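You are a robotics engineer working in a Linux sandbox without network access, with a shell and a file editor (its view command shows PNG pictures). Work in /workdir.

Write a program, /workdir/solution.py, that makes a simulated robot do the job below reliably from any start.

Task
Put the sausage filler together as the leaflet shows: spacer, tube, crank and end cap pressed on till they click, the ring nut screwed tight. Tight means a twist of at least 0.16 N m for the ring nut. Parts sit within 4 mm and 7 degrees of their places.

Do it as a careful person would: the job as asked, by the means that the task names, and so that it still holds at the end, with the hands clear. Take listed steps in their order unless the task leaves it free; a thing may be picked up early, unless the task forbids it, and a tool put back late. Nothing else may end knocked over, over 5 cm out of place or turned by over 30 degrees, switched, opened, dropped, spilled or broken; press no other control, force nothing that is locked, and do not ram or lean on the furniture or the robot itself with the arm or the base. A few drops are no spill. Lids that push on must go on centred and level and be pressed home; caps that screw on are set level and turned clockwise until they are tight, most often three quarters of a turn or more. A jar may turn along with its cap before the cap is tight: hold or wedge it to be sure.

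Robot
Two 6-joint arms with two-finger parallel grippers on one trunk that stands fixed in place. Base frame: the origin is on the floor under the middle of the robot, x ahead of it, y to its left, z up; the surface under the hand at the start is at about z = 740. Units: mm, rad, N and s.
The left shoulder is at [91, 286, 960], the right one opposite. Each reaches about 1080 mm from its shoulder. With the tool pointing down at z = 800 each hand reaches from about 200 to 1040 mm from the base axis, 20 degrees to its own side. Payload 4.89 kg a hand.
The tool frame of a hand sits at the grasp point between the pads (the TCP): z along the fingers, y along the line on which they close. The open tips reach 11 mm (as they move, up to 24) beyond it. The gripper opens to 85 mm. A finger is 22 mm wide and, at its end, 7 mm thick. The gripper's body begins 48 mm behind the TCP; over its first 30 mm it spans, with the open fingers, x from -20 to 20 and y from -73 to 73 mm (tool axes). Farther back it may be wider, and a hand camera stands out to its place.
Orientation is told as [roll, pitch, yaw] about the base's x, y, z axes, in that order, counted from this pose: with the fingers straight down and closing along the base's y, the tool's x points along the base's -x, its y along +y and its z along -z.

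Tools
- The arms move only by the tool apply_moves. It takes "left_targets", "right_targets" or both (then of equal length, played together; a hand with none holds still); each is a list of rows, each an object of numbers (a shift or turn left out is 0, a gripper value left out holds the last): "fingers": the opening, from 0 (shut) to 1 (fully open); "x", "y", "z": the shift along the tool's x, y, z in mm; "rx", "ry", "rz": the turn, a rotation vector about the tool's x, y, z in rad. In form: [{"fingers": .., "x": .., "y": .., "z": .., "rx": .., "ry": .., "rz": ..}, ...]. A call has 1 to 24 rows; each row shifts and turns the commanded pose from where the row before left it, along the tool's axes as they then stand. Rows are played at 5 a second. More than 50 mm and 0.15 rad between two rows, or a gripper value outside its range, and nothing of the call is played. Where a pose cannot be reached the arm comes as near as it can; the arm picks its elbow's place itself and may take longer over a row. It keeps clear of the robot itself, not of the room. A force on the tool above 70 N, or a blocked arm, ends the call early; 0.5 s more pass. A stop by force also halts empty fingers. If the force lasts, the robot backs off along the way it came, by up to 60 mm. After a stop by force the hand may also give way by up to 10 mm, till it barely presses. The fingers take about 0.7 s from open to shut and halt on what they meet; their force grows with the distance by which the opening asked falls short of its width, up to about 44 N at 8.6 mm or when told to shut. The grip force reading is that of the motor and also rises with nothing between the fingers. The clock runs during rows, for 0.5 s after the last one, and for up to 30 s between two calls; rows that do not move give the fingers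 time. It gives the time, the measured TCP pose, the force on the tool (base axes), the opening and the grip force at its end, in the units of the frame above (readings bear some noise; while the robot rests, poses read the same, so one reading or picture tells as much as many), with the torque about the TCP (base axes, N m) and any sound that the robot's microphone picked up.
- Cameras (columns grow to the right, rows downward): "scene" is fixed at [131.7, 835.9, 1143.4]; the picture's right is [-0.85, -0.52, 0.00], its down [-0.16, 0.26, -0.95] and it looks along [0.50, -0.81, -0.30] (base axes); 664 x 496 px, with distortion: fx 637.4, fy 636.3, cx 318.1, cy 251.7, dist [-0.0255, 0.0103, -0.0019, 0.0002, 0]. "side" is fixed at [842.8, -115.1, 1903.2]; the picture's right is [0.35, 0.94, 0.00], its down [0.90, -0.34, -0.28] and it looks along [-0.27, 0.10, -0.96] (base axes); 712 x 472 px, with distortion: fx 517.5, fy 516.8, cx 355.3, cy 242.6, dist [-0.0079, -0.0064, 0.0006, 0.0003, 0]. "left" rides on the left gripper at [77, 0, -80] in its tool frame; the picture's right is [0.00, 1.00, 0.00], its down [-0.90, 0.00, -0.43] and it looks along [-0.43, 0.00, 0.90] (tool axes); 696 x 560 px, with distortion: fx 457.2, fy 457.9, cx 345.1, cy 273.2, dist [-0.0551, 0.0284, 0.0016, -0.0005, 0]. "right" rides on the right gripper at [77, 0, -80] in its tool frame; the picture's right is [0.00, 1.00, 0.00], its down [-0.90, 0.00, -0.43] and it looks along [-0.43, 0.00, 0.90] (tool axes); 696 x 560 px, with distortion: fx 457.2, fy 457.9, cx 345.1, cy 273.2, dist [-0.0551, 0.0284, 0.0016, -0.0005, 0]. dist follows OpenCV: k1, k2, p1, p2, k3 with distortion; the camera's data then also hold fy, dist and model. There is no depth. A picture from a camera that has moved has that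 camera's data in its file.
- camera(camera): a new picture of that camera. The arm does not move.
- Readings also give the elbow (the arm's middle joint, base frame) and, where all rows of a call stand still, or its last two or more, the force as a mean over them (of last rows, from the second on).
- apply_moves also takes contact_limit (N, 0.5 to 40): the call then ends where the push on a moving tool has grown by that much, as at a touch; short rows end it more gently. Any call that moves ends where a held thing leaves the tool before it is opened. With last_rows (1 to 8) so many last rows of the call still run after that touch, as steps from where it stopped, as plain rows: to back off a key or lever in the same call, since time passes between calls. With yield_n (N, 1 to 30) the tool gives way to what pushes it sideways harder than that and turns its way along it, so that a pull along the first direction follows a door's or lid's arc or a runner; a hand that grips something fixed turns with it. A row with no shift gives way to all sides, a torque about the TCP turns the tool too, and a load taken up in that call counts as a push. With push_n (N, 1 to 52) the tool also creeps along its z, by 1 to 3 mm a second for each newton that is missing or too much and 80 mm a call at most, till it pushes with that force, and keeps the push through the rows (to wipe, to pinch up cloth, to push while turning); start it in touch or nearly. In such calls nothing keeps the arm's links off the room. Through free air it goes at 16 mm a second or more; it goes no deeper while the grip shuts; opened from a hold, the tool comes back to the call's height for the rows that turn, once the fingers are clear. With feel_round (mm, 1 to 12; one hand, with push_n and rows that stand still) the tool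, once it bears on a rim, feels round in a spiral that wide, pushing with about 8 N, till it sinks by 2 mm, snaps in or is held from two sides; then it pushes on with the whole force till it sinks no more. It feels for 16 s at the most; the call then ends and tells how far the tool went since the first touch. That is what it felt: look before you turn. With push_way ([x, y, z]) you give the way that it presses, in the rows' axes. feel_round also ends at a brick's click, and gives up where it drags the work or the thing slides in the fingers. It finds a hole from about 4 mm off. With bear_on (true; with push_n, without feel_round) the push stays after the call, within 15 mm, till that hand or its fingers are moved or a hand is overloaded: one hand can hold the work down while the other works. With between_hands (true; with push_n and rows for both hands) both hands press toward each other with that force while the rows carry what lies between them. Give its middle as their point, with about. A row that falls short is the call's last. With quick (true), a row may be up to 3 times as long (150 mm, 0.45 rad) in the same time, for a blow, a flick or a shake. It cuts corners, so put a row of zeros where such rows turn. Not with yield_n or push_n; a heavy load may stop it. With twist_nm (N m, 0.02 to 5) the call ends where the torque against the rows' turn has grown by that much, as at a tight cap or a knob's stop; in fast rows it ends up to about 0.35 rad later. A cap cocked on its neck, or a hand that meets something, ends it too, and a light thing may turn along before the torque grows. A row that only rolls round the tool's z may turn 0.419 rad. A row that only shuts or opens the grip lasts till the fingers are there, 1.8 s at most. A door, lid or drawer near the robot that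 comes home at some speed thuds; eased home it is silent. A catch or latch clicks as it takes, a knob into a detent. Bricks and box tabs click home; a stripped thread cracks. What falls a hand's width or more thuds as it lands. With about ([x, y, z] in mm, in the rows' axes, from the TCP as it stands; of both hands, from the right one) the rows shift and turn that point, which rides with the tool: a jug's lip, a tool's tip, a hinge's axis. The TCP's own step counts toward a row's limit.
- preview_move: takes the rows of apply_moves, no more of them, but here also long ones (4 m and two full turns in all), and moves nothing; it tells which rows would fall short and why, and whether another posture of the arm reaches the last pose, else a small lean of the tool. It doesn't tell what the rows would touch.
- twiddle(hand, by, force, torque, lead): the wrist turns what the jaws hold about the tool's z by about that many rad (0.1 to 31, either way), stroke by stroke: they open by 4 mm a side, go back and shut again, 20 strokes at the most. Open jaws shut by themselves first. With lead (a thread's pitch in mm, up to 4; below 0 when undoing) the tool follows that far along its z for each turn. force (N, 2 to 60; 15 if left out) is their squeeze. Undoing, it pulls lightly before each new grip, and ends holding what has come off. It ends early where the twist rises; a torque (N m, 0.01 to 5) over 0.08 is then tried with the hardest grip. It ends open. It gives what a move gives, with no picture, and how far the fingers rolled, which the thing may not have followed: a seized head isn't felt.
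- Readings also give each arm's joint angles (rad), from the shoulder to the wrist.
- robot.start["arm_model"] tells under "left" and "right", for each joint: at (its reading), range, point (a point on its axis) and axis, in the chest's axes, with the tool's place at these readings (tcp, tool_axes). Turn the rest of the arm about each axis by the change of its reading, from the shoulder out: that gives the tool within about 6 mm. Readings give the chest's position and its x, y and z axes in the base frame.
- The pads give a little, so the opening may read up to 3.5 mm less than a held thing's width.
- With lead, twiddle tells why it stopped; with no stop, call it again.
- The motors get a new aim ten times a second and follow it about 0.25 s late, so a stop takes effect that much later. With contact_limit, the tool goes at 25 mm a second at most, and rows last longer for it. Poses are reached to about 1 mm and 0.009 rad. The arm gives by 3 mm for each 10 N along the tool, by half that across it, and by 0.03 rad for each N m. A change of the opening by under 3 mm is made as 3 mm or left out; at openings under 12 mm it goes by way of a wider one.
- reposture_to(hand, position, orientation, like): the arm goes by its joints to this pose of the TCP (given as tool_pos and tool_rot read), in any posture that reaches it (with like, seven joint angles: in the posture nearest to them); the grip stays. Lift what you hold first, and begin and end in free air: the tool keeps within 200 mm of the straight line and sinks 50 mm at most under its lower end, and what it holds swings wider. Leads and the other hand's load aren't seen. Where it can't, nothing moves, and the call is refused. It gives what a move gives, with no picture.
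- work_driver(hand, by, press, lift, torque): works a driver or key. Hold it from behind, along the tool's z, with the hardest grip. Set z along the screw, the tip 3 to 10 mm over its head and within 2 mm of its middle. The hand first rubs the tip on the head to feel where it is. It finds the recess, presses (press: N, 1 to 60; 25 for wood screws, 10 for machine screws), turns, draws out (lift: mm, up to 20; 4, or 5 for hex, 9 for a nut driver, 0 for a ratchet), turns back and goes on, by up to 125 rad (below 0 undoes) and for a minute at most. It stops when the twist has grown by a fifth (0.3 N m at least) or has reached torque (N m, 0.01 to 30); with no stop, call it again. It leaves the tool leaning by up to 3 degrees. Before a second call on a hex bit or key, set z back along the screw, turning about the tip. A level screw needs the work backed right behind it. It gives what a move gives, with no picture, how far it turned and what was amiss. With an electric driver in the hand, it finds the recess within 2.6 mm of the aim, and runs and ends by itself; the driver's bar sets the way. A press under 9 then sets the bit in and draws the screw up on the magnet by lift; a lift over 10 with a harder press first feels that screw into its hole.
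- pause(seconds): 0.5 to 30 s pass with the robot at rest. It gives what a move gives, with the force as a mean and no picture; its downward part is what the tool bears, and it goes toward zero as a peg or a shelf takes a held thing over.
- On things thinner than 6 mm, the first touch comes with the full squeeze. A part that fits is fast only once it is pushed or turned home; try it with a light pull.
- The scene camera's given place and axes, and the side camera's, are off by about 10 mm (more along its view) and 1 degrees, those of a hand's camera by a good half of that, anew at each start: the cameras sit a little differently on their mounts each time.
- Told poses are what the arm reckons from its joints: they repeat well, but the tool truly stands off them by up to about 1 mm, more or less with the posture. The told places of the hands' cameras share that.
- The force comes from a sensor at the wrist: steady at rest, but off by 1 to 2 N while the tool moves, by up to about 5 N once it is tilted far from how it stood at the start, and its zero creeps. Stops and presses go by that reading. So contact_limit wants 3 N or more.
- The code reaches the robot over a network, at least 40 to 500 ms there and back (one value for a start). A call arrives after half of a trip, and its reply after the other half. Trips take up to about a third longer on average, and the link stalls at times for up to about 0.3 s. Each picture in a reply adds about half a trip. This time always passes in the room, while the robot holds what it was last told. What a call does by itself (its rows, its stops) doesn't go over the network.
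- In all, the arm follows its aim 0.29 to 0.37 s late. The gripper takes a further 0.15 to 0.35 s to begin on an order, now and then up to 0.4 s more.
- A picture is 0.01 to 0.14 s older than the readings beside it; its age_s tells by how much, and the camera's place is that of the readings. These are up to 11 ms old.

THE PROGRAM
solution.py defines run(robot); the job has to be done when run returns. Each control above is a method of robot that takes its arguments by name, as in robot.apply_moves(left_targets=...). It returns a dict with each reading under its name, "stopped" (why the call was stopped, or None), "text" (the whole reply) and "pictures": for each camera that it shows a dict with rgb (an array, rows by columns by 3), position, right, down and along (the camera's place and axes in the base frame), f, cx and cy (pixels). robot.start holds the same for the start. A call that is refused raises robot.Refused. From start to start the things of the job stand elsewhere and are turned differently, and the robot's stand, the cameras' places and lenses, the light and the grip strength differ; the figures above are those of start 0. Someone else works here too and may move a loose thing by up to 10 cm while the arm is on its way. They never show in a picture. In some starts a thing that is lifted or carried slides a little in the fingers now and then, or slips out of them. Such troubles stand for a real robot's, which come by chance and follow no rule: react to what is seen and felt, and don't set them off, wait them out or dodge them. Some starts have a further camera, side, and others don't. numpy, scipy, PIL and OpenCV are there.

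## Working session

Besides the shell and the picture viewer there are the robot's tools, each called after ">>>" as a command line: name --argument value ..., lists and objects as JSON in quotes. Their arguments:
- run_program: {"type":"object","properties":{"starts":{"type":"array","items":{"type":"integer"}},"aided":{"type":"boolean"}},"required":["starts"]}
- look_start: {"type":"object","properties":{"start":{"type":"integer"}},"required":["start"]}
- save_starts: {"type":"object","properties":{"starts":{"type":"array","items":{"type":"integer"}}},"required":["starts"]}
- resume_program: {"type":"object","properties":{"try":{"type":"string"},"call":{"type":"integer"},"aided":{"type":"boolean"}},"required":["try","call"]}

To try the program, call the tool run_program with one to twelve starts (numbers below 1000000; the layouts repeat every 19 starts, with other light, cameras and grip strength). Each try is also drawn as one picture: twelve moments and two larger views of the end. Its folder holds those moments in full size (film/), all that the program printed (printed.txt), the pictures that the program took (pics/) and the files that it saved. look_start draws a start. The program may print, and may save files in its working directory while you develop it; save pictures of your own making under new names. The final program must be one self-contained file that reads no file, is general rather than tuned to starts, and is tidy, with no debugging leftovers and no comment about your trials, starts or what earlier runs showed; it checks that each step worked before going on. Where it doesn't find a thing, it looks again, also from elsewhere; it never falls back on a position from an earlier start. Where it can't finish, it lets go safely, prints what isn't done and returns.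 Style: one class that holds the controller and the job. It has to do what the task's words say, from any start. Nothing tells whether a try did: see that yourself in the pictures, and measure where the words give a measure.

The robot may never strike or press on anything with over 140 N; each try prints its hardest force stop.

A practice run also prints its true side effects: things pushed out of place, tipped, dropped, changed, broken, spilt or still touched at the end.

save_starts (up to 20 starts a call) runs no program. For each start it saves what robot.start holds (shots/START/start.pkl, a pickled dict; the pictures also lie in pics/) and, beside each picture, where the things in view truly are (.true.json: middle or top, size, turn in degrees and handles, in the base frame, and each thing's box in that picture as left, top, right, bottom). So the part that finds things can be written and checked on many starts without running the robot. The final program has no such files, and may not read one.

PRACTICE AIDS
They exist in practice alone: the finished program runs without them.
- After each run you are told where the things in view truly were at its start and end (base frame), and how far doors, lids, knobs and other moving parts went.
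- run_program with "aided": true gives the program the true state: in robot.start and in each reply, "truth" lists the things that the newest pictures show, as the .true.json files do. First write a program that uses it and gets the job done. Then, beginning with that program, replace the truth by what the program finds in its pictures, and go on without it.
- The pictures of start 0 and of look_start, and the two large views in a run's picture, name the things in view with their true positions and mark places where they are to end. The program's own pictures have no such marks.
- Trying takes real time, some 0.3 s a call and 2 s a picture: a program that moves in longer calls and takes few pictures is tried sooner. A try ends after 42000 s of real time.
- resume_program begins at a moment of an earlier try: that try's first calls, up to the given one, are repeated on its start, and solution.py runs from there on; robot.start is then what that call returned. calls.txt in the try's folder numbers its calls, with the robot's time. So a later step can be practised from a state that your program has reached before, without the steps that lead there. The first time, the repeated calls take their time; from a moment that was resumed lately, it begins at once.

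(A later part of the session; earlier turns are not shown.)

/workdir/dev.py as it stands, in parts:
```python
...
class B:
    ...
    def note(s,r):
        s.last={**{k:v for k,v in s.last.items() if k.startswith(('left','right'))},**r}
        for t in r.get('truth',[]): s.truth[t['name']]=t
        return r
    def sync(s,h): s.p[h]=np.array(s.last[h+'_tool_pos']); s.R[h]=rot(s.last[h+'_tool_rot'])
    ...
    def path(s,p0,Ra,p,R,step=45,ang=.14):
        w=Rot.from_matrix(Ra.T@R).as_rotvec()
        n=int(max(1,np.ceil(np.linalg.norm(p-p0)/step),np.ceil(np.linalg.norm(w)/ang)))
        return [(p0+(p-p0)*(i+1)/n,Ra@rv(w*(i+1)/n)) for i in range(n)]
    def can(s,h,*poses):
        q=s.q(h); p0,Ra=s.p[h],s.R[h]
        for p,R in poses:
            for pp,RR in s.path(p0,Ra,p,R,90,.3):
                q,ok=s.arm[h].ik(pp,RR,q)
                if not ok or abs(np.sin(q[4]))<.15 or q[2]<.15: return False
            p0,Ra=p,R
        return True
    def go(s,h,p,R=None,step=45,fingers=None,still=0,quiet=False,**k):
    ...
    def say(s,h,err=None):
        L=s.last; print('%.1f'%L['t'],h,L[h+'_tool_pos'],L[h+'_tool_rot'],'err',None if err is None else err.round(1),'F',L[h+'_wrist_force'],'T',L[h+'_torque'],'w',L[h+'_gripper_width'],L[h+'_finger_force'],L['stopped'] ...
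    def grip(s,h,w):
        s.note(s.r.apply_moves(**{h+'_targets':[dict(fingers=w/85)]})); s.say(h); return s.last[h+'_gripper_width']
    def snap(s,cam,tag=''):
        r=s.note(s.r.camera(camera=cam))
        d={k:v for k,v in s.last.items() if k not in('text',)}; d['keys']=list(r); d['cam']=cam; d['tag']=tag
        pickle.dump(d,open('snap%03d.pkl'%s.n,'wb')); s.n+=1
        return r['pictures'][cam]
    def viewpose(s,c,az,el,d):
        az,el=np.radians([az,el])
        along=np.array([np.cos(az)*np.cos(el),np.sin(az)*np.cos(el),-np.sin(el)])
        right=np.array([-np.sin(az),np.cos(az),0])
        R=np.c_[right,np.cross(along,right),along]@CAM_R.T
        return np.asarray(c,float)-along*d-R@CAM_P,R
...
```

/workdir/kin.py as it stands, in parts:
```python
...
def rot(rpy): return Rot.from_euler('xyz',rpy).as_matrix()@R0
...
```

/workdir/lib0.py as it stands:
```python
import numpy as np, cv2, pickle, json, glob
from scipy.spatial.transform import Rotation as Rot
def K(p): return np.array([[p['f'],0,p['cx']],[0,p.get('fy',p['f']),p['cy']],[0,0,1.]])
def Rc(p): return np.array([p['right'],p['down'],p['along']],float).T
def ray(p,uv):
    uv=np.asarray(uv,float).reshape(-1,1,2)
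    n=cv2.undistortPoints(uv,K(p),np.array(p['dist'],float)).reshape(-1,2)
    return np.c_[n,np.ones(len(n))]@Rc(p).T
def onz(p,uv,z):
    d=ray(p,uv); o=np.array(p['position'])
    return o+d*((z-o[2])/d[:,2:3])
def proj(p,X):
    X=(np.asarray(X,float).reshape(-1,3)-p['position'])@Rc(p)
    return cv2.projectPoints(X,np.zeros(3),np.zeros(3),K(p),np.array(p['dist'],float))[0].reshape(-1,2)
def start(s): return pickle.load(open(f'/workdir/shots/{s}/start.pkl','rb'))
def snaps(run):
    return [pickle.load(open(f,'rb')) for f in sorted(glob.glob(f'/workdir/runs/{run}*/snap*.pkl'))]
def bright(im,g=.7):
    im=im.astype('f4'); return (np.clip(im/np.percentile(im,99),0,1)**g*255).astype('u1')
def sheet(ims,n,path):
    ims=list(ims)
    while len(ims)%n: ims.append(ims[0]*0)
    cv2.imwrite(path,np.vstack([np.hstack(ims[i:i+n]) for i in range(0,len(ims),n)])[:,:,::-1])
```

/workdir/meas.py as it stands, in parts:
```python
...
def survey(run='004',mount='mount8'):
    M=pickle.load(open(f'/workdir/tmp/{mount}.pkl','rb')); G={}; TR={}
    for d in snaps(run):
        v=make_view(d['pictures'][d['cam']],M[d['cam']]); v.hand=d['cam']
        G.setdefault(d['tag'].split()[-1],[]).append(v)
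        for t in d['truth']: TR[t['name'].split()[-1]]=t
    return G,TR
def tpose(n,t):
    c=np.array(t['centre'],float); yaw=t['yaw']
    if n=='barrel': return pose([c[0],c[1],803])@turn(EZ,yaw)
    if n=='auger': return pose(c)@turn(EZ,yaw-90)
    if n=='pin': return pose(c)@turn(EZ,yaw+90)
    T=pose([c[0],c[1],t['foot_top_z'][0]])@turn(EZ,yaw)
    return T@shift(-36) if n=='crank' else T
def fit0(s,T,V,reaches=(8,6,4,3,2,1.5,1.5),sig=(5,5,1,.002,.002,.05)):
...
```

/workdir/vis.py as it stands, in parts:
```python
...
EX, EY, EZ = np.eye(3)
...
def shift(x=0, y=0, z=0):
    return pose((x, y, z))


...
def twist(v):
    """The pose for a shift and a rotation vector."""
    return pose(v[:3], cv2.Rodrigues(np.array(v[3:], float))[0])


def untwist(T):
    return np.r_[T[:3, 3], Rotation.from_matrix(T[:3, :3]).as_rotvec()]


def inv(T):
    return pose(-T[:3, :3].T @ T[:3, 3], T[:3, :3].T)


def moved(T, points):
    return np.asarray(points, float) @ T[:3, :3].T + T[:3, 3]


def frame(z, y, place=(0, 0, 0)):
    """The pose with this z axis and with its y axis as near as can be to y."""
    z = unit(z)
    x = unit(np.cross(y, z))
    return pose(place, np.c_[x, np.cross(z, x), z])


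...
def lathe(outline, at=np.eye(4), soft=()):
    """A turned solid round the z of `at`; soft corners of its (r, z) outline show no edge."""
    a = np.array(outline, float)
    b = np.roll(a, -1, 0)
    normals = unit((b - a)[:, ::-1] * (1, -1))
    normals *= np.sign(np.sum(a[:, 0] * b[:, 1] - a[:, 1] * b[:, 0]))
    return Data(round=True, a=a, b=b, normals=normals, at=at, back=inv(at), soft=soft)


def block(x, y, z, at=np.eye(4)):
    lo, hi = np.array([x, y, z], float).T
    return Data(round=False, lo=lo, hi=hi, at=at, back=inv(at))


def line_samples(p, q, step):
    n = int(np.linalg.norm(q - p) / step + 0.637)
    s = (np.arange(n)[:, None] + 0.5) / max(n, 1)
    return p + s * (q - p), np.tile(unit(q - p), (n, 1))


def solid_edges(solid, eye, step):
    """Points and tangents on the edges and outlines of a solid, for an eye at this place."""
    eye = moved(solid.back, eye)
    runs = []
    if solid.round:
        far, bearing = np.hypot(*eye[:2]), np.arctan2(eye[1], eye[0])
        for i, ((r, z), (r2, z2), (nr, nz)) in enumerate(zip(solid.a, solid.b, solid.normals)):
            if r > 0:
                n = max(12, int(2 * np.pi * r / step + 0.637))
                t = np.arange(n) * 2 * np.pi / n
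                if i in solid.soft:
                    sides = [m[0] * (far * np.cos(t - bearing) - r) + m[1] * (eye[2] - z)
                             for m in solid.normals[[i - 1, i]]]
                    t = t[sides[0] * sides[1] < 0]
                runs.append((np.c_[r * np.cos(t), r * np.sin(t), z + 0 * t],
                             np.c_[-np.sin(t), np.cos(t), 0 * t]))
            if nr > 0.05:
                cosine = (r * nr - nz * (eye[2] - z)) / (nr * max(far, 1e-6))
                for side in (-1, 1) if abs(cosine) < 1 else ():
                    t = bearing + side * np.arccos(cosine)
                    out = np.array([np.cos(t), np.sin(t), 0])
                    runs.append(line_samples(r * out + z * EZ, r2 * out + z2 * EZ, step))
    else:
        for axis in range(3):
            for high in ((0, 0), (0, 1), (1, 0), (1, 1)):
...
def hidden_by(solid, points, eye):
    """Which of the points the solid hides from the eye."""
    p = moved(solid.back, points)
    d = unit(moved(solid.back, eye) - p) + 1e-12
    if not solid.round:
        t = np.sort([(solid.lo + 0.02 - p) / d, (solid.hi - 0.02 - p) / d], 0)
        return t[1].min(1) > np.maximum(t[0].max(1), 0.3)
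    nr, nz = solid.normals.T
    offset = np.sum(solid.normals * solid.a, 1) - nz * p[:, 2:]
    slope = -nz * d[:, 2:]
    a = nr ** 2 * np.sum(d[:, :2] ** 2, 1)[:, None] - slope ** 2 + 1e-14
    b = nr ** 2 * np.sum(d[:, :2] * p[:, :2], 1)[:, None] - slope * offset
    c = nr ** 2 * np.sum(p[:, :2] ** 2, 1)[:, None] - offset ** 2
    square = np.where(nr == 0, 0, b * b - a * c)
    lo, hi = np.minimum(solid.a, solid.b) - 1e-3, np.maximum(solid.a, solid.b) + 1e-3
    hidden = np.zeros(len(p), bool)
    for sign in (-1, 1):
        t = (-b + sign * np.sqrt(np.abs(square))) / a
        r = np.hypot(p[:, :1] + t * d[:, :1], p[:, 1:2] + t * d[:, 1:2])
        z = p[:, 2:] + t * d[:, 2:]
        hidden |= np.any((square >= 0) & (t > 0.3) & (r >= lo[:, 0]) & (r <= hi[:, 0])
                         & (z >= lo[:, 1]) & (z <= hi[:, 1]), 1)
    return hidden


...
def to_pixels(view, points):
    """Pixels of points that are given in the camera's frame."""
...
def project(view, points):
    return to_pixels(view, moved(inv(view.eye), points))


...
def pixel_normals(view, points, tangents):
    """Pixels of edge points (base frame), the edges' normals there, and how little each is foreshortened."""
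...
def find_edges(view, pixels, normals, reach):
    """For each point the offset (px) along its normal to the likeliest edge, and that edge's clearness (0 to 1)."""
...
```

View /workdir/tmp/a.png

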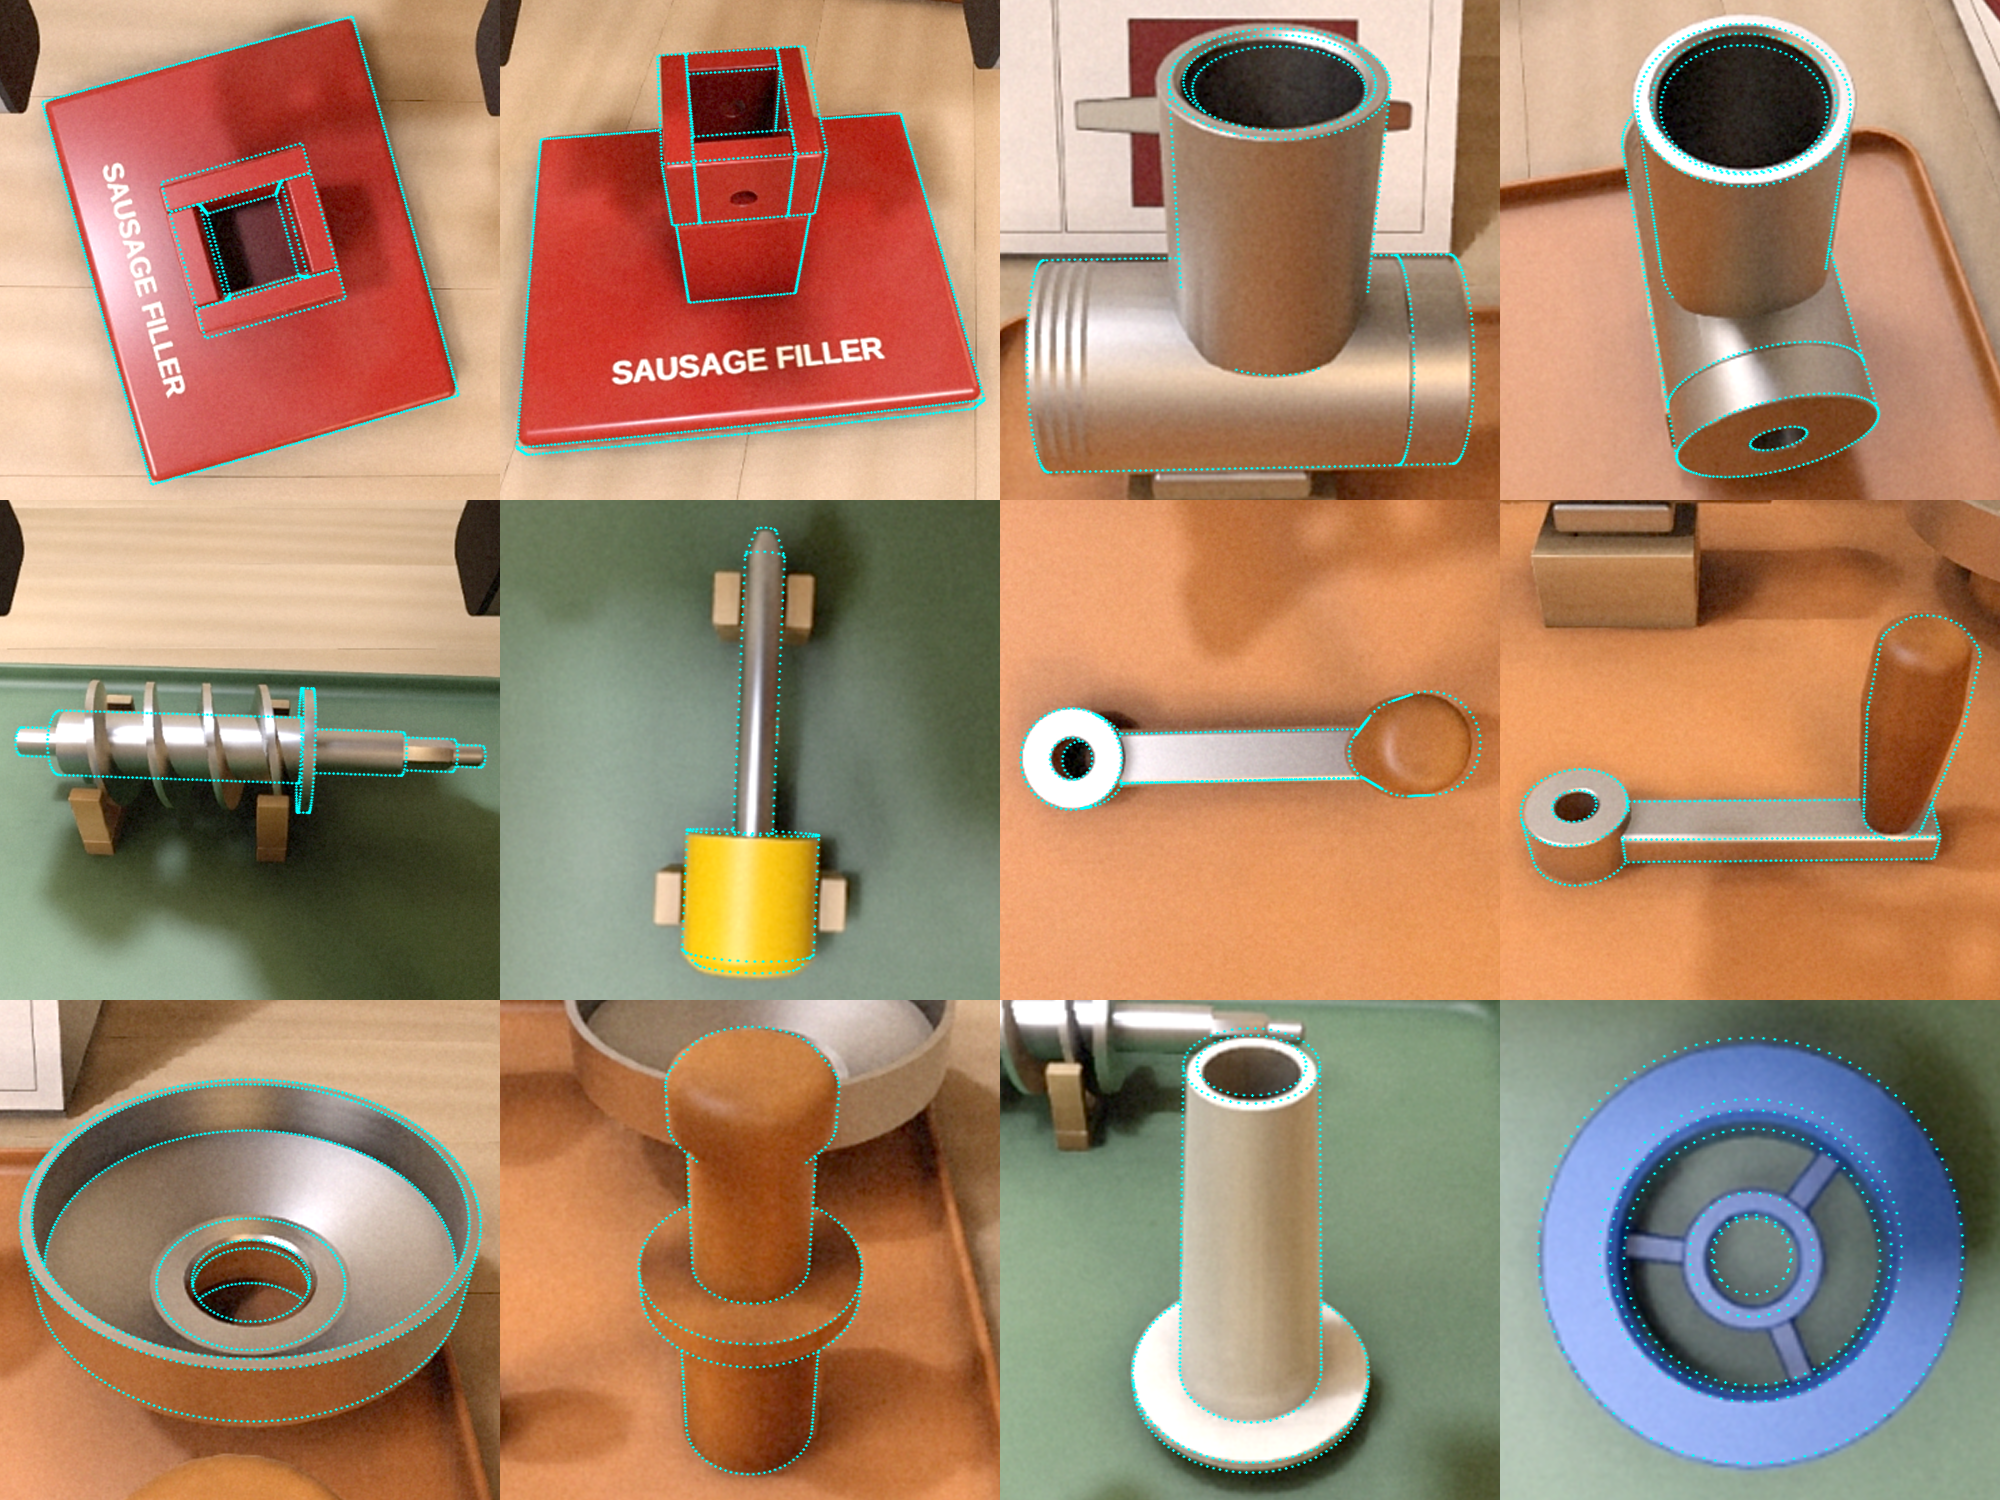

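```bash
cd /workdir; python3 - <<'EOF'
s=open('vis.py').read()
s=s.replace("Data(round=True,","Data(kind=\"lathe\",").replace("Data(round=False,","Data(kind=\"block\",")
s=s.replace('''def line_samples(''','''def ring(radius, at):
    """A circle that shows as an edge and hides nothing."""
    return Data(kind="ring", radius=radius, at=at, back=inv(at))


def circle_samples(r, z, step):
    n = max(12, int(2 * np.pi * r / step + 0.637))
    t = np.arange(n) * 2 * np.pi / n
    return np.c_[r * np.cos(t), r * np.sin(t), z + 0 * t], np.c_[-np.sin(t), np.cos(t), 0 * t]


def line_samples(''')
old=s[s.index("    if solid.round:\n        far"):s.index("            if nr > 0.05")]
s=s.replace(old,'''    if solid.kind == "ring":
        runs.append(circle_samples(solid.radius, 0, step))
    elif solid.kind == "lathe":
        far, bearing = np.hypot(*eye[:2]), np.arctan2(eye[1], eye[0])
        for i, ((r, z), (r2, z2), (nr, nz)) in enumerate(zip(solid.a, solid.b, solid.normals)):
            if r > 0:
                points, tangents = circle_samples(r, z, step)
                if i in solid.soft:
                    facing = solid.normals[[i - 1, i]] @ [points[:, :2] @ eye[:2] / r - r, eye[2] - points[:, 2]]
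                    outline = facing[0] * facing[1] < 0
                    points, tangents = points[outline], tangents[outline]
                runs.append((points, tangents))
''')
s=s.replace('''    p = moved(solid.back, points)
    d =''','''    if solid.kind == "ring":
        return np.zeros(len(points), bool)
    p = moved(solid.back, points)
    d =''').replace("if not solid.round:","if solid.kind == \"block\":")
open('vis.py','w').write(s)
EOF
cat > dims.py <<'EOF'
import sys; sys.path.insert(0,'/workdir')
from meas import *
AX=frame(EX,EY)
def stand(p):
    a,b,c,d,e=p('ox',20.5),p('oy',18.5),p('ix',12.5),p('iy',10.5),p('zs',70)
    cx,cy=p('cx',20),p('cy',18); hz=p('hz',85); hr=p('hr',3.7); px,py,pz=p('px',79),p('py',64),p('pz',12)
    return [block((-px,px),(-py,py),(p('p0',3),pz)),block((-cx,cx),(-cy,cy),(p('c0',14),e)),
        block((-a,-c),(-b,b),(e,100)),block((c,a),(-b,b),(e,100)),block((-c,c),(-b,-d),(e,100)),block((-c,c),(d,b),(e,100)),
        ring(hr,frame(EY,EZ,(0,-b-.03,hz))),ring(hr,frame(EY,EZ,(0,b+.03,hz)))]
def barrel(p):
    R=p('R',23); ri=p('ri',18); rh=p('rh',6.5); s=p('seam',32); n=p('nr',19); ni=p('ni',15); top=p('top',67)
    return [lathe([(ri,-44),(p('rf',22),-44),(R,-42),(R,s),(R,44),(rh,44),(rh,s),(ri,s)],AX,soft=(2,)),
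        lathe([(ni,12),(n,12),(n,top),(p('nc',16.5),top),(ni,top-p('ch',1.5))],shift(p('nx',4),0,0))]
def auger(p):
    a,b,c,d,e,f=p('r1',4),p('r2',9),p('r3',16.5),p('r4',6),p('r5',4.5),p('r6',3)
    z1,z2,z3,z4,z5=p('z1',-53),p('z2',14),p('z3',17),p('z4',42),p('z5',56)
    return [lathe([(0,-64),(a,-64),(a,z1),(b,z1),(b,z2),(c,z2),(c,z3),(d,z3),(d,z4),(e,z4),(e,z5),(f,z5),(f,62.5),(p('r7',2),64),(0,64)],AX)]
def pin(p):
    R,r,z=p('R',10),p('r',3),p('z',-13)
    return [lathe([(0,-33),(p('rc',8),-33),(R,p('zc',-31)),(R,z),(r,z),(r,p('zt',29)),(p('rt',1.2),33),(0,33)],AX)]
def spacer(p):
    R,ri,z=p('R',22.5),p('ri',14.6),p('z',6); a,b=p('hi',4.7),p('ho',7); hz=p('hz',6)
    return [lathe([(ri,0),(17.5,0),(17.5,z),(R,z),(R,16),(p('rc',15.6),16),(ri,p('zc',15))]),lathe([(a,0),(b,0),(b,hz),(a,hz)])]
def tube(p):
    R,z1,z2=p('R',22.5),p('z1',6),p('z2',9)
    return [lathe([(11,0),(14,0),(14,z1),(R,z1),(R,z2),(p('r1',13.5),z2),(p('r2',9.5),76),(p('r3',7.5),76)])]
def nut(p):
    R,ri,z=p('R',28),p('ri',17),p('z',27)
    return [lathe([(23.5,0),(R,0),(R,30),(ri,30),(ri,z),(23.5,z)])]
def collar(p):
    R,ri=p('R',13),p('ri',6.6)
    return [lathe([(ri,0),(R,0),(R,11),(p('rc',7.6),11),(ri,p('zc',10))])]
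def cap(p):
    R=p('R',11); return [lathe([(0,0),(R,0),(R,p('zc',16)),(p('rc',9),18),(0,18)])]
def hopper(p):
    R,Ri,ri,z=p('R',51),p('Ri',48.5),p('ri',15),p('zf',22); ro=p('ro',23.5); zs=p('zs',18)
    return [lathe([(20,0),(ro,0),(ro,18),(R,p('z1',31)),(R,48),(Ri,48),(Ri,p('z2',33)),(p('rf',24),z),(p('rc',16),z),(ri,z-1),(ri,zs),(20,zs)])]
def pusher(p):
    a,b,c,d=p('r1',14),p('r2',21),p('r3',11),p('r4',14); z1,z2=p('z1',42),p('z2',48)
    return [lathe([(0,0),(p('r0',13),0),(a,2),(a,z1),(b,z1),(b,z2),(c,z2),(c,p('z3',76)),(d,p('z4',80)),(d,p('z5',87)),(p('r5',11),91),(0,91)],soft=(1,2,7,8,9,10))]
def crank(p):
    R,ri,h=p('R',12),p('ri',5),p('h',14); w=p('w',6)
    return [lathe([(ri,0),(R,0),(R,h),(ri,h)]),block((10,p('L',84)),(-w,w),(p('a0',1),p('a1',9))),lathe([(0,9),(p('h1',7),9),(p('h2',10),p('z2',40)),(p('h3',9.5),p('z3',57)),(p('h4',7),60),(0,60)],shift(p('hx',73),0,0),soft=(2,3,4))]
class P:
    def __init__(s): s.v={}; s.v0={}
    def __call__(s,k,x): s.v0.setdefault(k,x); return s.v.setdefault(k,x)
def raw(solids,eye): return np.vstack([solid_edges(s,eye,2.)[0] for s in solids]),np.vstack([solid_edges(s,eye,2.)[1] for s in solids])
def solve(G,T,F,M,free_mount=True,reaches=(5,4,3,2.5,2,1.5,1.5),tsig=(5,5,3,.002,.002,.05),PP=None):
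    names=list(F); PP=PP or {n:P() for n in names}
    for n in names: F[n](PP[n])
    idx={}; k=12
    for n in names: idx[n]=k; k+=6+len(PP[n].v)
    for reach in reaches:
        H=np.zeros((k,k)); g=np.zeros(k); H[:12,:12]+=np.eye(12)*(1e-3 if free_mount else 1e12); tot={}
        for n in names:
            pp=PP[n]; i0=idx[n]; keys=list(pp.v); base=F[n](pp); alt=[]
            for q in keys: pp.v[q]+=1e-4; alt.append(F[n](pp)); pp.v[q]-=1e-4
            ii=np.arange(i0,i0+6+len(keys)); H[ii,ii]+=np.r_[1/np.array(tsig)**2.,np.ones(len(keys))/2]
            g[ii[6:]]-=np.array([pp.v[q]-pp.v0[q] for q in keys])/2
            for v in G[n]:
                v.eye=v.told@M[v.hand]; eye=moved(inv(T[n]),v.eye[:3,3])
                X,D=raw(base,eye); keep=np.ones(len(X),bool)
                for s in base: keep&=~hidden_by(s,X,eye)
                for shapes,place in getattr(v,'screens',[]):
                    for s in shapes: keep&=~hidden_by(s,moved(inv(place)@T[n],X),moved(inv(place),v.eye[:3,3]))
                uv=project(v,moved(T[n],X)); keep&=((uv>4)&(uv<v.size-5)).all(1)
                W=moved(T[n],X[keep]); uv,nn,w0=pixel_normals(v,W,D[keep]@T[n][:3,:3].T); e,c=find_edges(v,uv,nn,reach)
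                d=lambda u,h: np.sum((u-uv)*nn,1)/h
                J=[d(to_pixels(v,moved(inv(v.eye@twist(a*1e-4)),W)),1e-4) for a in np.eye(6)]
                J+=[d(project(v,moved(T[n]@twist(a*1e-4),X[keep])),1e-4) for a in np.eye(6)]
                for a in alt:
                    X2=raw(a,eye)[0]; J.append(d(project(v,moved(T[n],X2[keep])),1e-4) if len(X2)==len(X) else 0*e)
                J=np.array(J).T; w=w0*c/(1+(e/(reach*.6))**2)
                m0=0 if v.hand=='left' else 6; jj=np.r_[m0:m0+6,ii]
                H[np.ix_(jj,jj)]+=J.T@(J*w[:,None]); g[jj]+=J.T@(w*e); tot.setdefault(n,[]).append(np.median(abs(e[c>.5])))
        x=np.linalg.solve(H,g); M['left']=M['left']@twist(x[:6]); M['right']=M['right']@twist(x[6:12])
        for n in names:
            i0=idx[n]; T[n]=T[n]@twist(x[i0:i0+6])
            for j,q in enumerate(PP[n].v): PP[n].v[q]+=x[i0+6+j]
    for n in names: print(n,{q:round(float(a),1) for q,a in PP[n].v.items()},np.round(tot[n],1))
    return PP
if __name__=='__main__':
    G,TR=survey(); M=pickle.load(open('tmp/mount8.pkl','rb'))
    F={f.__name__:f for f in (stand,barrel,auger,pin,spacer,tube,nut,collar,cap,hopper,pusher,crank)}
    T={n:fit0(F[n](P()),tpose(n,TR[n]),G[n]) for n in F}
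    PP=solve(G,T,F,M)
    for n in F:
        d=untwist(inv(tpose(n,TR[n]))@T[n]); print(n,(T[n][:3,3]-tpose(n,TR[n])[:3,3]).round(2),np.degrees(d[3:]).round(2))
    for h in M: print(h,untwist(M[h])[:3].round(2),np.degrees(untwist(M[h])[3:]).round(2))
    pickle.dump(M,open('tmp/mount8b.pkl','wb'))
EOF
time python3 dims.py
```

```text
stand {'ox': 19.7, 'oy': 19.8, 'ix': 12.7, 'iy': 12.7, 'zs': 70.0, 'cx': 19.7, 'cy': 19.4, 'hz': 89.0, 'hr': 2.4, 'px': 79.8, 'py': 64.8, 'pz': 13.7, 'p0': 6.7, 'c0': 16.4} [0.3 0.7 0.5 0.5 0.5 0.7 0.9 0.8 0.8 0.7 0.7]
barrel {'R': 23.1, 'ri': 17.6, 'rh': 6.5, 'seam': 32.5, 'nr': 20.0, 'ni': 15.9, 'top': 69.2, 'rf': 22.5, 'nc': 15.9, 'ch': 0.3, 'nx': 3.9} [0.6 0.7 0.4 0.4 0.4]
auger {'r1': 4.0, 'r2': 8.9, 'r3': 16.4, 'r4': 5.9, 'r5': 4.3, 'r6': 2.9, 'z1': -51.3, 'z2': 14.0, 'z3': 17.0, 'z4': 41.0, 'z5': 54.9, 'r7': 1.6} [0.5 0.4 0.3 0.4 0.4]
pin {'R': 10.0, 'r': 2.9, 'z': -13.0, 'rc': 7.9, 'zc': -31.0, 'zt': 30.1, 'rt': 1.2} [0.5 0.4 0.5 0.4 0.5 0.4]
spacer {'R': 22.4, 'ri': 14.5, 'z': 5.8, 'hi': 5.4, 'ho': 7.7, 'hz': 6.4, 'rc': 15.3, 'zc': 15.0} [0.4 0.4 0.3 0.5 0.4 0.3]
tube {'R': 22.5, 'z1': 8.4, 'z2': 10.7, 'r1': 13.7, 'r2': 9.5, 'r3': 7.3} [0.5 0.3 0.2 0.2 0.2 0.2]
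nut {'R': 27.5, 'ri': 16.5, 'z': 29.9} [0.4 0.4 0.4 0.4 0.4 0.5]
collar {'R': 12.9, 'ri': 6.9, 'rc': 7.7, 'zc': 9.9} [0.4 0.3 0.4 0.6 0.2 0.3]
cap {'R': 11.0, 'zc': 15.8, 'rc': 9.0} [0.1 0.3 0.3 0.3 0.5 0.1]
hopper {'R': 52.2, 'Ri': 49.6, 'ri': 16.1, 'zf': 20.8, 'ro': 23.5, 'zs': 19.6, 'z1': 29.9, 'z2': 32.4, 'rf': 25.6, 'rc': 17.0} [0.5 0.2 0.1 0.2 0.3 0.3]
pusher {'r1': 14.9, 'r2': 21.0, 'r3': 11.0, 'r4': 13.9, 'z1': 43.7, 'z2': 48.8, 'r0': 13.7, 'z3': 77.3, 'z4': 82.0, 'z5': 89.0, 'r5': 12.8} [0.5 0.4 0.3 0.2 0.4 0.4]
crank {'R': 11.9, 'ri': 5.1, 'h': 12.9, 'w': 6.1, 'L': 83.6, 'a0': -1.8, 'a1': 8.5, 'h1': 6.7, 'h2': 10.4, 'z2': 41.3, 'h3': 9.1, 'z3': 57.4, 'h4': 6.6, 'hx': 72.8} [0.3 0.7 0.5 0.4 0.4 0.6]
stand [ 0.24 -0.47 -0.46] [ 0.21  0.04 -0.01]
barrel [ 0.5  -0.9  -3.02] [-0.23 -0.11 -1.61]
auger [-0.12 -0.99  0.23] [ 0.   -0.19  0.28]
pin [ 0.18 -0.61 -0.31] [-0.    0.54  0.27]
spacer [ 0.41 -0.27 -0.15] [-0.07 -0.3   0.05]
tube [-0.08 -1.32 -0.06] [ 0.04 -0.06  0.  ]
nut [ 0.06 -1.03 -0.36] [ 0.   -0.22  0.02]
collar [ 0.69 -0.18 -0.67] [ 0.62 -0.4   0.01]
cap [ 0.3  -0.5  -0.26] [-0.03  0.06  0.01]
hopper [ 1.14 -0.78 -0.58] [ 0.08 -0.13 -0.21]
pusher [ 0.98 -0.62 -1.33] [0.12 0.19 0.01]
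crank [ 0.18 -0.19 -0.94] [-0.35 -0.51  0.18]
left [-3.54 -6.19  6.03] [ 0.14 -0.15  0.03]
right [ 0.15 -5.58 -2.37] [ 0.08 -0.73 -0.21]
real	0m12.685s
user	0m12.375s
sys	0m0.504s
```

```bash
cd /workdir
cat > solution.py <<'EOF'
import sys; sys.path.insert(0,'/workdir')
from dev import *
def run(robot):
    b=B(robot); h='right'
    T=dict(b.truth); D=rot([0,0,0])
    def raw(rows,**k):
        b.note(robot.apply_moves(**{h+'_targets':rows},**k)); b.say(h)
    b.go('left',[520,480,1080],D)
    b.go(h,[540,-100,900],D)
    print('zero'); [raw([dict(x=0)]) for i in range(3)]
    print('small'); [raw([dict(y=.3)]) for i in range(6)]
    print('small back'); [raw([dict(y=-.3)]) for i in range(4)]
    print('big'); 
    for i in range(3): raw([dict(y=-45)]*3); raw([dict(y=45)]*3)
    print('turn+shift'); raw([dict(x=40,rz=.14)]); raw([dict(rz=-.14)]); raw([dict(x=-40)])
    b.sync(h)
    b.go(h,[560,-190,800],D)
    for w in (85,60,45,25,0):
        b.grip(h,w); b.go(h,[560,-190,770],D,quiet=True); b.go(h,[560,-190,740],D,step=3,contact_limit=5)
        raw([dict(x=0)]*2)
        if w==0:
            raw([dict(z=3)]); raw([dict(x=0)]*2); raw([dict(x=0)]*2); raw([dict(z=3)]); raw([dict(z=-1)]); print(b.last['text'])
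        b.sync(h); b.go(h,[560,-190,780],D,quiet=True)
    b.snap(h,'f0')
    b.go(h,[560,-190,1000],D,quiet=True)
    for w in (10,20,30,40,50,60,70,85):
        b.grip(h,w); b.snap(h,'f%d'%w)
    # stand
    c=np.array(T['filler stand']['centre']); yaw=np.radians(T['filler stand']['yaw']+180)
    R=rot([0,0,yaw]); b.go(h,[c[0],c[1],900],R,fingers=70); b.go(h,[c[0],c[1],825],R); b.grip(h,0)
    b.go(h,[c[0],c[1],845],R,step=5,still=3)
    print(b.last['text'])
    R=rot([0,0,yaw+np.radians(74)])
    b.go(h,[c[0],c[1]+20,845],R,still=3); b.go(h,[c[0],c[1]+20,815],R,step=4,contact_limit=8); b.grip(h,70); b.go(h,[c[0],c[1]+20,960],R)
    # gripper portrait
    b.go(h,[620,-60,1000],rot([0,0,0]),fingers=45)
    for yaw in (0,np.pi/2):
        b.go(h,[620,-60,1000],rot([0,0,yaw]))
        p,R=b.viewpose([610,-60,1080],-90,15,330)
        if b.can('left',(p,R)): b.go('left',p,R); b.snap('left','portrait')
        else: print('cannot')
EOF
```

```text
(no output)
```

>>> run_program --starts '[8]' --aided true

```text
start 8: the program ran to its end; ended at 127 s after 88 calls; force stops 0; side effects: none; picture: runs/005_start8/film.png
truly, at the start (base frame, mm): filler stand middle [673.0, -73.0, 790.0], turned -164.0 degrees; filler barrel middle [797.0, -324.0, 807.0], turned -87.0 degrees; lock pin middle [605.0, 164.0, 763.0], turned -93.0 degrees; feed auger middle [805.0, 206.0, 767.0], turned -3.0 degrees; thrust collar middle [572.0, -363.0, 749.0], turned -102.0 degrees; feed hopper middle [796.0, -463.0, 768.0], turned -162.0 degrees; meat pusher middle [686.0, -462.0, 789.0], turned 125.0 degrees; star spacer middle [687.0, 289.0, 752.0], turned -37.0 degrees; sausage tube middle [703.0, 155.0, 782.0], turned -93.0 degrees; ring nut middle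 [575.0, 291.0, 759.0], turned -175.0 degrees; hand crank middle [683.0, -359.0, 774.0], turned -89.0 degrees; end cap middle [647.0, -562.0, 749.0], turned 48.0 degrees; green tray middle [701.0, 220.0, 754.0], turned -93.0 degrees; orange tray middle [708.0, -382.0, 755.0], turned -89.0 degrees
truly, at the end (base frame, mm): filler stand middle [672.0, -54.0, 790.0], turned -90.0 degrees; filler barrel middle [797.0, -324.0, 807.0], turned -87.0 degrees; lock pin middle [605.0, 164.0, 763.0], turned -93.0 degrees; feed auger middle [805.0, 206.0, 767.0], turned -3.0 degrees; thrust collar middle [572.0, -363.0, 749.0], turned -102.0 degrees; feed hopper middle [796.0, -463.0, 768.0], turned -162.0 degrees; meat pusher middle [686.0, -462.0, 789.0], turned 125.0 degrees; star spacer middle [687.0, 289.0, 752.0], turned -37.0 degrees; sausage tube middle [703.0, 155.0, 782.0], turned -93.0 degrees; ring nut middle [575.0, 291.0, 759.0], turned -175.0 degrees; hand crank middle [683.0, -359.0, 774.0], turned -89.0 degrees; end cap middle [647.0, -562.0, 749.0], turned 48.0 degrees; green tray middle [701.0, 220.0, 754.0], turned -93.0 degrees; orange tray middle [708.0, -382.0, 755.0], turned -89.0 degrees; sausage filler leaflet middle [1002.0, -181.0, 873.0], turned -90.0 degrees
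7, 0.279] err [-0.6 -2.4 -5.8] F [0.0, -1.1, -25.0] T [0.16, 0.01, 0.0] w 40.0 46.7 None 
t: 103.9
left_tool_pos: [519.9, 479.7, 1079.7]
left_tool_rot: [-0.002, -0.002, -0.002]
left_wrist_force: [-0.5, -0.3, -0.1]
left_mean force: [-0.39, -0.38, 0.16]
left_torque: [0.03, -0.04, 0.0]
left_gripper_width: 85.1
left_finger_force: 0.2
left_joint angles: [-0.424, -0.105, 0.0, 1.831, 1.728, 1.569, -0.426]
left_elbow: [22.9, 395.0, 1383.0]
right_tool_pos: [672.4, -75.4, 839.2]
right_tool_rot: [-0.002, 0.007, 0.279]
right_wrist_force: [0.0, -1.1, -25.0]
right_mean force: [-0.11, -0.54, -25.23]
right_torque: [0.16, 0.01, 0.0]
right_gripper_width: 40.0
right_finger_force: 46.7
right_joint angles: [0.321, 0.663, 0.0, 1.482, 2.138, 1.573, 0.042]
right_elbow: [305.9, -331.1, 1294.9]
right joints allow a turn about the tool's z of: [2.967, -2.967]
chest position: [0.6, -0.4, 959.8]
chest axes: [[1.0, 0.0, -0.0006], [0.0, 1.0, 0.0001], [0.0006, -0.0001, 1.0]]
107.4 right [673.0, -54.2, 839.3] [0.004, 0.001, 1.57] err [ 0.  -1.2 -5.7] F [0.2, -0.7, -25.5] T [0.07, 0.02, -0.01] w 40.0 46.8 None 
109.8 right [672.2, -54.7, 821.1] [0.002, 0.003, 1.57] err [-0.8 -1.7  6.1] F [0.7, -0.1, -23.5] T [0.0, 0.05, 0.03] w 40.0 45.4 stopped in row 8 (right hand): the force on the tool changed by as much as was asked; the commanded pose now lies on the row's line, as far along as the tool got {'stopped in row 8 (right hand)': "the force on the tool changed by as much as was asked; the commanded pose now lies on the row's line, as far along as the tool got"}
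111.6 right [672.3, -54.7, 821.2] [0.002, 0.001, 1.57] err None F [0.0, -0.4, 0.4] T [0.07, -0.01, 0.01] w 70.7 0.1 None 
113.3 right [672.9, -53.1, 959.2] [0.002, 0.003, 1.57] err [-0.1 -0.1 -0.8] F [-0.1, -0.3, 0.1] T [0.05, -0.04, -0.02] w 70.7 0.0 None 
116.8 right [619.9, -60.0, 999.1] [-0.002, -0.003, -0.002] err [-0.1  0.  -0.9] F [1.0, -0.9, 0.2] T [0.14, 0.13, -0.02] w 44.8 0.2 None 
117.9 right [620.0, -60.0, 999.0] [-0.002, -0.003, -0.002] err [ 0.  0. -1.] F [0.9, -0.9, 0.0] T [0.15, 0.1, -0.02] w 44.8 0.1 None 
121.5 left [608.4, 146.8, 1173.0] [0.007, -0.864, -1.579] err [-1.6 -1.1  0.9] F [0.3, -1.2, -2.2] T [-0.16, -0.1, -0.04] w 85.1 0.1 None 
125.2 right [620.0, -60.0, 999.1] [-0.001, -0.003, 1.571] err [ 0.   0.  -0.9] F [0.1, 0.2, 0.2] T [-0.02, 0.01, 0.01] w 44.8 0.0 None 
126.3 left [608.3, 147.3, 1173.0] [0.005, -0.866, -1.576] err [-1.7 -0.6  0.9] F [-0.1, -1.0, -2.1] T [-0.17, -0.12, -0.01] w 85.1 0.1 None
```

```bash
cd /workdir; grep -v "^left_\|^right_\|^chest" runs/005_start8/printed.txt | head -66 | cut -c1-135; python3 -c "
from lib0 import *
S=snaps('005')
sheet([bright(d['pictures'][d['cam']]['rgb'],.6) for d in (S[0],S[2],S[5],S[-2],S[-1])],3,'tmp/a.png')"
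```

```text
2.2 left [519.5, 480.2, 1080.2] [-0.005, -0.004, -0.001] err [-0.5  0.2  0.2] F [-0.3, -0.3, -0.1] T [0.03, -0.06, 0.01] w 85.1 0.0 Non
4.4 right [539.9, -100.2, 899.4] [-0.002, 0.002, 0.0] err [-0.1 -0.2 -0.6] F [-0.2, -0.4, 0.0] T [0.06, -0.05, 0.03] w 85.1 0.1 None 
zero
5.5 right [540.2, -100.3, 899.4] [0.0, 0.0, 0.0] err None F [-0.1, -0.7, 0.2] T [0.1, -0.06, 0.02] w 85.1 0.0 None 
6.7 right [540.2, -100.3, 899.4] [0.0, 0.0, 0.0] err None F [-0.3, -0.7, 0.3] T [0.1, -0.07, 0.01] w 85.1 0.2 None 
7.8 right [540.2, -100.3, 899.4] [0.0, 0.0, 0.0] err None F [-0.4, -0.9, 0.1] T [0.14, -0.09, 0.02] w 85.1 0.0 None 
small
8.9 right [540.2, -100.3, 899.4] [0.0, 0.0, 0.0] err None F [-0.3, -0.9, 0.1] T [0.12, -0.08, 0.02] w 85.1 0.2 None 
10.0 right [539.9, -99.2, 899.4] [0.0, 0.0, 0.0] err None F [-0.4, -0.8, 0.2] T [0.13, -0.08, 0.01] w 85.1 0.0 None 
11.2 right [539.9, -99.2, 899.4] [0.0, 0.0, 0.0] err None F [-0.6, -1.0, -0.1] T [0.15, -0.13, 0.02] w 85.1 0.0 None 
12.3 right [539.9, -99.2, 899.4] [0.0, 0.0, 0.0] err None F [-0.3, -1.3, 0.1] T [0.18, -0.07, 0.01] w 85.1 0.1 None 
13.4 right [539.9, -99.2, 899.4] [0.0, 0.0, 0.0] err None F [-0.3, -1.2, 0.4] T [0.19, -0.08, 0.02] w 85.1 0.0 None 
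14.5 right [540.0, -98.3, 899.2] [0.0, 0.0, 0.0] err None F [-0.1, -1.4, 0.2] T [0.23, -0.05, 0.02] w 85.1 0.1 None 
small back
15.7 right [539.9, -98.4, 899.2] [0.0, 0.0, 0.0] err None F [-0.1, -1.3, -0.1] T [0.21, -0.07, 0.01] w 85.1 0.1 None 
16.8 right [539.9, -99.2, 899.4] [0.0, 0.0, 0.0] err None F [0.0, -0.9, -0.1] T [0.13, -0.04, 0.02] w 85.1 0.0 None 
17.9 right [539.9, -99.1, 899.4] [0.0, 0.0, 0.0] err None F [-0.1, -0.7, 0.0] T [0.11, -0.04, 0.01] w 85.1 0.1 None 
19.1 right [539.9, -99.1, 899.4] [0.0, 0.0, 0.0] err None F [-0.4, -0.7, -0.2] T [0.11, -0.09, 0.0] w 85.1 0.1 None 
big
20.7 right [540.5, -234.9, 899.8] [0.003, -0.002, 0.0] err None F [0.1, -0.5, 0.3] T [0.07, 0.02, 0.01] w 85.1 0.1 None 
22.4 right [539.7, -99.2, 899.6] [-0.002, 0.0, 0.0] err None F [0.7, -1.2, -0.7] T [0.19, 0.07, 0.01] w 85.1 0.1 None 
23.9 right [540.6, -234.6, 899.6] [0.003, -0.002, 0.0] err None F [0.0, -0.4, 0.0] T [0.08, 0.0, 0.0] w 85.1 0.1 None 
26.3 right [540.3, -100.4, 899.8] [0.0, 0.0, 0.0] err None F [0.7, -0.5, 0.1] T [0.09, 0.07, -0.01] w 85.1 0.1 None 
28.8 right [540.5, -234.4, 900.1] [0.0, 0.0, 0.0] err None F [0.5, 0.3, -0.4] T [-0.03, 0.06, 0.0] w 85.1 0.0 None 
30.4 right [540.4, -98.7, 899.8] [-0.002, 0.0, 0.0] err None F [0.2, -1.1, 0.4] T [0.16, 0.02, 0.0] w 85.1 0.1 None 
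turn+shift
31.6 right [500.4, -98.9, 899.3] [0.001, -0.002, -0.138] err None F [0.6, -0.2, -0.1] T [0.04, 0.09, 0.01] w 85.1 0.0 None 
32.7 right [500.9, -98.9, 899.5] [0.001, 0.0, -0.002] err None F [0.4, -0.4, 0.0] T [0.07, 0.04, -0.01] w 85.1 0.2 None 
34.0 right [540.5, -99.3, 899.9] [0.0, 0.002, -0.004] err None F [-0.3, 0.3, -0.5] T [-0.03, -0.03, -0.02] w 85.1 0.0 None 
35.8 right [560.6, -190.1, 799.3] [0.0, -0.002, 0.005] err [ 0.6 -0.1 -0.7] F [0.0, -0.4, 0.3] T [0.07, 0.0, 0.02] w 85.1 0.0 None 
36.9 right [560.6, -189.7, 799.3] [0.0, 0.0, 0.005] err None F [0.1, -0.6, 0.9] T [0.09, 0.0, 0.0] w 85.1 0.1 None 
40.5 right [560.8, -189.6, 750.7] [0.0, 0.0, 0.005] err [ 0.8  0.4 10.7] F [-0.1, -0.3, 2.0] T [0.07, -0.06, 0.02] w 85.1 0.3 stopped i
41.9 right [560.7, -189.7, 750.7] [0.0, 0.0, 0.005] err None F [-0.4, -0.5, 1.2] T [0.07, -0.08, 0.01] w 85.1 0.0 None 
44.7 right [559.5, -190.0, 780.0] [0.001, -0.002, -0.002] err None F [-0.2, 0.0, -1.0] T [0.0, -0.03, -0.01] w 60.5 0.1 None 
47.8 right [559.4, -189.6, 759.1] [0.0, 0.0, -0.002] err [-0.6  0.4 19.1] F [0.7, -0.2, 1.4] T [0.05, 0.02, 0.02] w 60.5 0.1 stopped in
49.1 right [559.4, -189.6, 759.1] [0.0, -0.002, -0.002] err None F [0.0, -0.5, 1.3] T [0.08, -0.02, 0.02] w 60.5 0.1 None 
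51.8 right [560.7, -190.7, 779.8] [0.001, -0.002, -0.002] err None F [0.0, -0.5, -0.6] T [0.07, -0.02, -0.02] w 45.1 0.0 None 
54.6 right [560.6, -190.6, 761.7] [0.0, -0.002, -0.002] err [ 0.6 -0.6 21.7] F [0.3, 0.4, 1.5] T [-0.04, -0.01, 0.02] w 45.1 0.0 stoppe
55.9 right [560.6, -190.6, 761.7] [0.001, -0.002, -0.002] err None F [-0.2, -0.3, 1.1] T [0.05, -0.02, 0.0] w 45.1 0.1 None 
58.6 right [560.0, -190.1, 780.5] [0.002, -0.002, 0.007] err None F [-0.2, -0.7, 0.2] T [0.1, -0.05, -0.02] w 25.3 0.1 None 
61.3 right [560.1, -190.0, 763.9] [0.0, -0.002, 0.007] err [ 0.1  0.  23.9] F [0.0, -0.6, 1.7] T [0.09, -0.05, 0.02] w 25.3 0.0 stopped
62.6 right [560.1, -189.9, 763.9] [0.002, -0.002, 0.007] err None F [0.0, -1.0, 1.1] T [0.16, 0.0, 0.0] w 25.3 0.0 None 
65.5 right [560.1, -190.0, 780.1] [0.0, 0.007, -0.002] err None F [0.0, -1.1, 0.0] T [0.18, -0.01, -0.01] w 0.0 34.7 None 
68.3 right [560.5, -189.7, 764.1] [0.0, 0.007, -0.002] err [ 0.5  0.3 24.1] F [0.0, -0.1, 1.2] T [0.05, -0.05, 0.02] w 0.0 34.9 stopped
69.6 right [560.5, -189.7, 764.1] [0.0, 0.007, -0.002] err None F [-0.4, 0.0, 1.2] T [0.02, -0.07, 0.02] w 0.0 34.9 None 
70.7 right [560.4, -189.7, 764.0] [0.0, 0.002, -0.002] err None F [0.0, -0.1, 8.4] T [0.04, -0.17, 0.03] w 0.0 34.6 None 
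72.0 right [560.4, -189.7, 764.0] [0.0, 0.002, -0.002] err None F [0.3, -0.3, 7.8] T [0.06, -0.15, 0.03] w 0.0 34.4 None 
73.4 right [560.4, -189.7, 764.0] [0.0, 0.002, -0.002] err None F [-0.1, -0.2, 7.8] T [0.04, -0.18, 0.01] w 0.0 34.8 None 
74.5 right [560.4, -189.7, 764.0] [0.0, 0.002, -0.002] err None F [-1.7, -0.7, 15.6] T [0.01, -0.12, 0.02] w 0.0 34.9 None 
75.6 right [560.4, -189.7, 764.0] [0.0, 0.002, -0.002] err None F [-0.9, -0.4, 13.1] T [0.01, -0.14, 0.02] w 0.0 34.4 None 
t: 75.6
right joints allow a turn about the tool's z of: [2.793, -3.142]
80.7 right [559.2, -190.0, 995.3] [0.0, 0.002, -0.002] err None F [0.2, -0.1, 0.1] T [0.02, 0.0, 0.0] w 9.9 0.1 None 
82.6 right [559.3, -190.0, 995.3] [0.0, 0.002, -0.002] err None F [0.1, -0.1, 0.0] T [0.04, -0.02, -0.01] w 20.0 0.1 None 
84.6 right [559.3, -190.0, 995.3] [0.0, 0.002, -0.002] err None F [0.2, 0.1, -0.3] T [0.0, 0.0, 0.0] w 30.1 0.0 None 
86.5 right [559.3, -190.0, 995.3] [0.0, 0.002, -0.002] err None F [0.3, -0.1, -0.2] T [0.02, 0.0, -0.01] w 40.0 0.0 None 
88.4 right [559.3, -190.0, 995.3] [0.0, 0.002, -0.002] err None F [0.4, -0.2, 0.0] T [0.06, 0.03, -0.01] w 49.9 0.0 None 
90.4 right [559.3, -190.0, 995.3] [0.0, 0.002, -0.002] err None F [0.2, 0.0, -0.1] T [0.03, 0.0, 0.0] w 60.0 0.1 None 
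92.3 right [559.3, -190.0, 995.3] [0.0, 0.002, -0.002] err None F [0.4, -0.1, -0.3] T [0.03, 0.01, 0.0] w 70.1 0.0 None 
94.4 right [559.3, -190.0, 995.3] [0.0, 0.002, -0.002] err None F [0.3, -0.2, -0.2] T [0.06, 0.01, 0.0] w 84.8 0.0 None 
97.8 right [672.8, -74.2, 895.0] [-0.005, 0.005, 0.279] err [-0.2 -1.2 -5. ] F [-0.4, -0.5, -0.1] T [0.07, -0.09, -0.01] w 70.1 0.0 Non
99.2 right [672.3, -74.1, 820.1] [-0.005, 0.005, 0.279] err [-0.7 -1.1 -4.9] F [-0.2, -0.7, 1.5] T [0.12, -0.04, 0.03] w 70.1 0.0 None 
101.6 right [671.8, -72.9, 820.7] [0.0, 0.004, 0.281] err None F [-1.5, 3.4, 3.6] T [0.08, 0.17, 0.0] w 40.0 46.1 None 
103.9 right [672.4, -75.4, 839.2] [-0.002, 0.007, 0.279] err [-0.6 -2.4 -5.8] F [0.0, -1.1, -25.0] T [0.16, 0.01, 0.0] w 40.0 46.7 None
t: 103.9
right joints allow a turn about the tool's z of: [2.967, -2.967]
```

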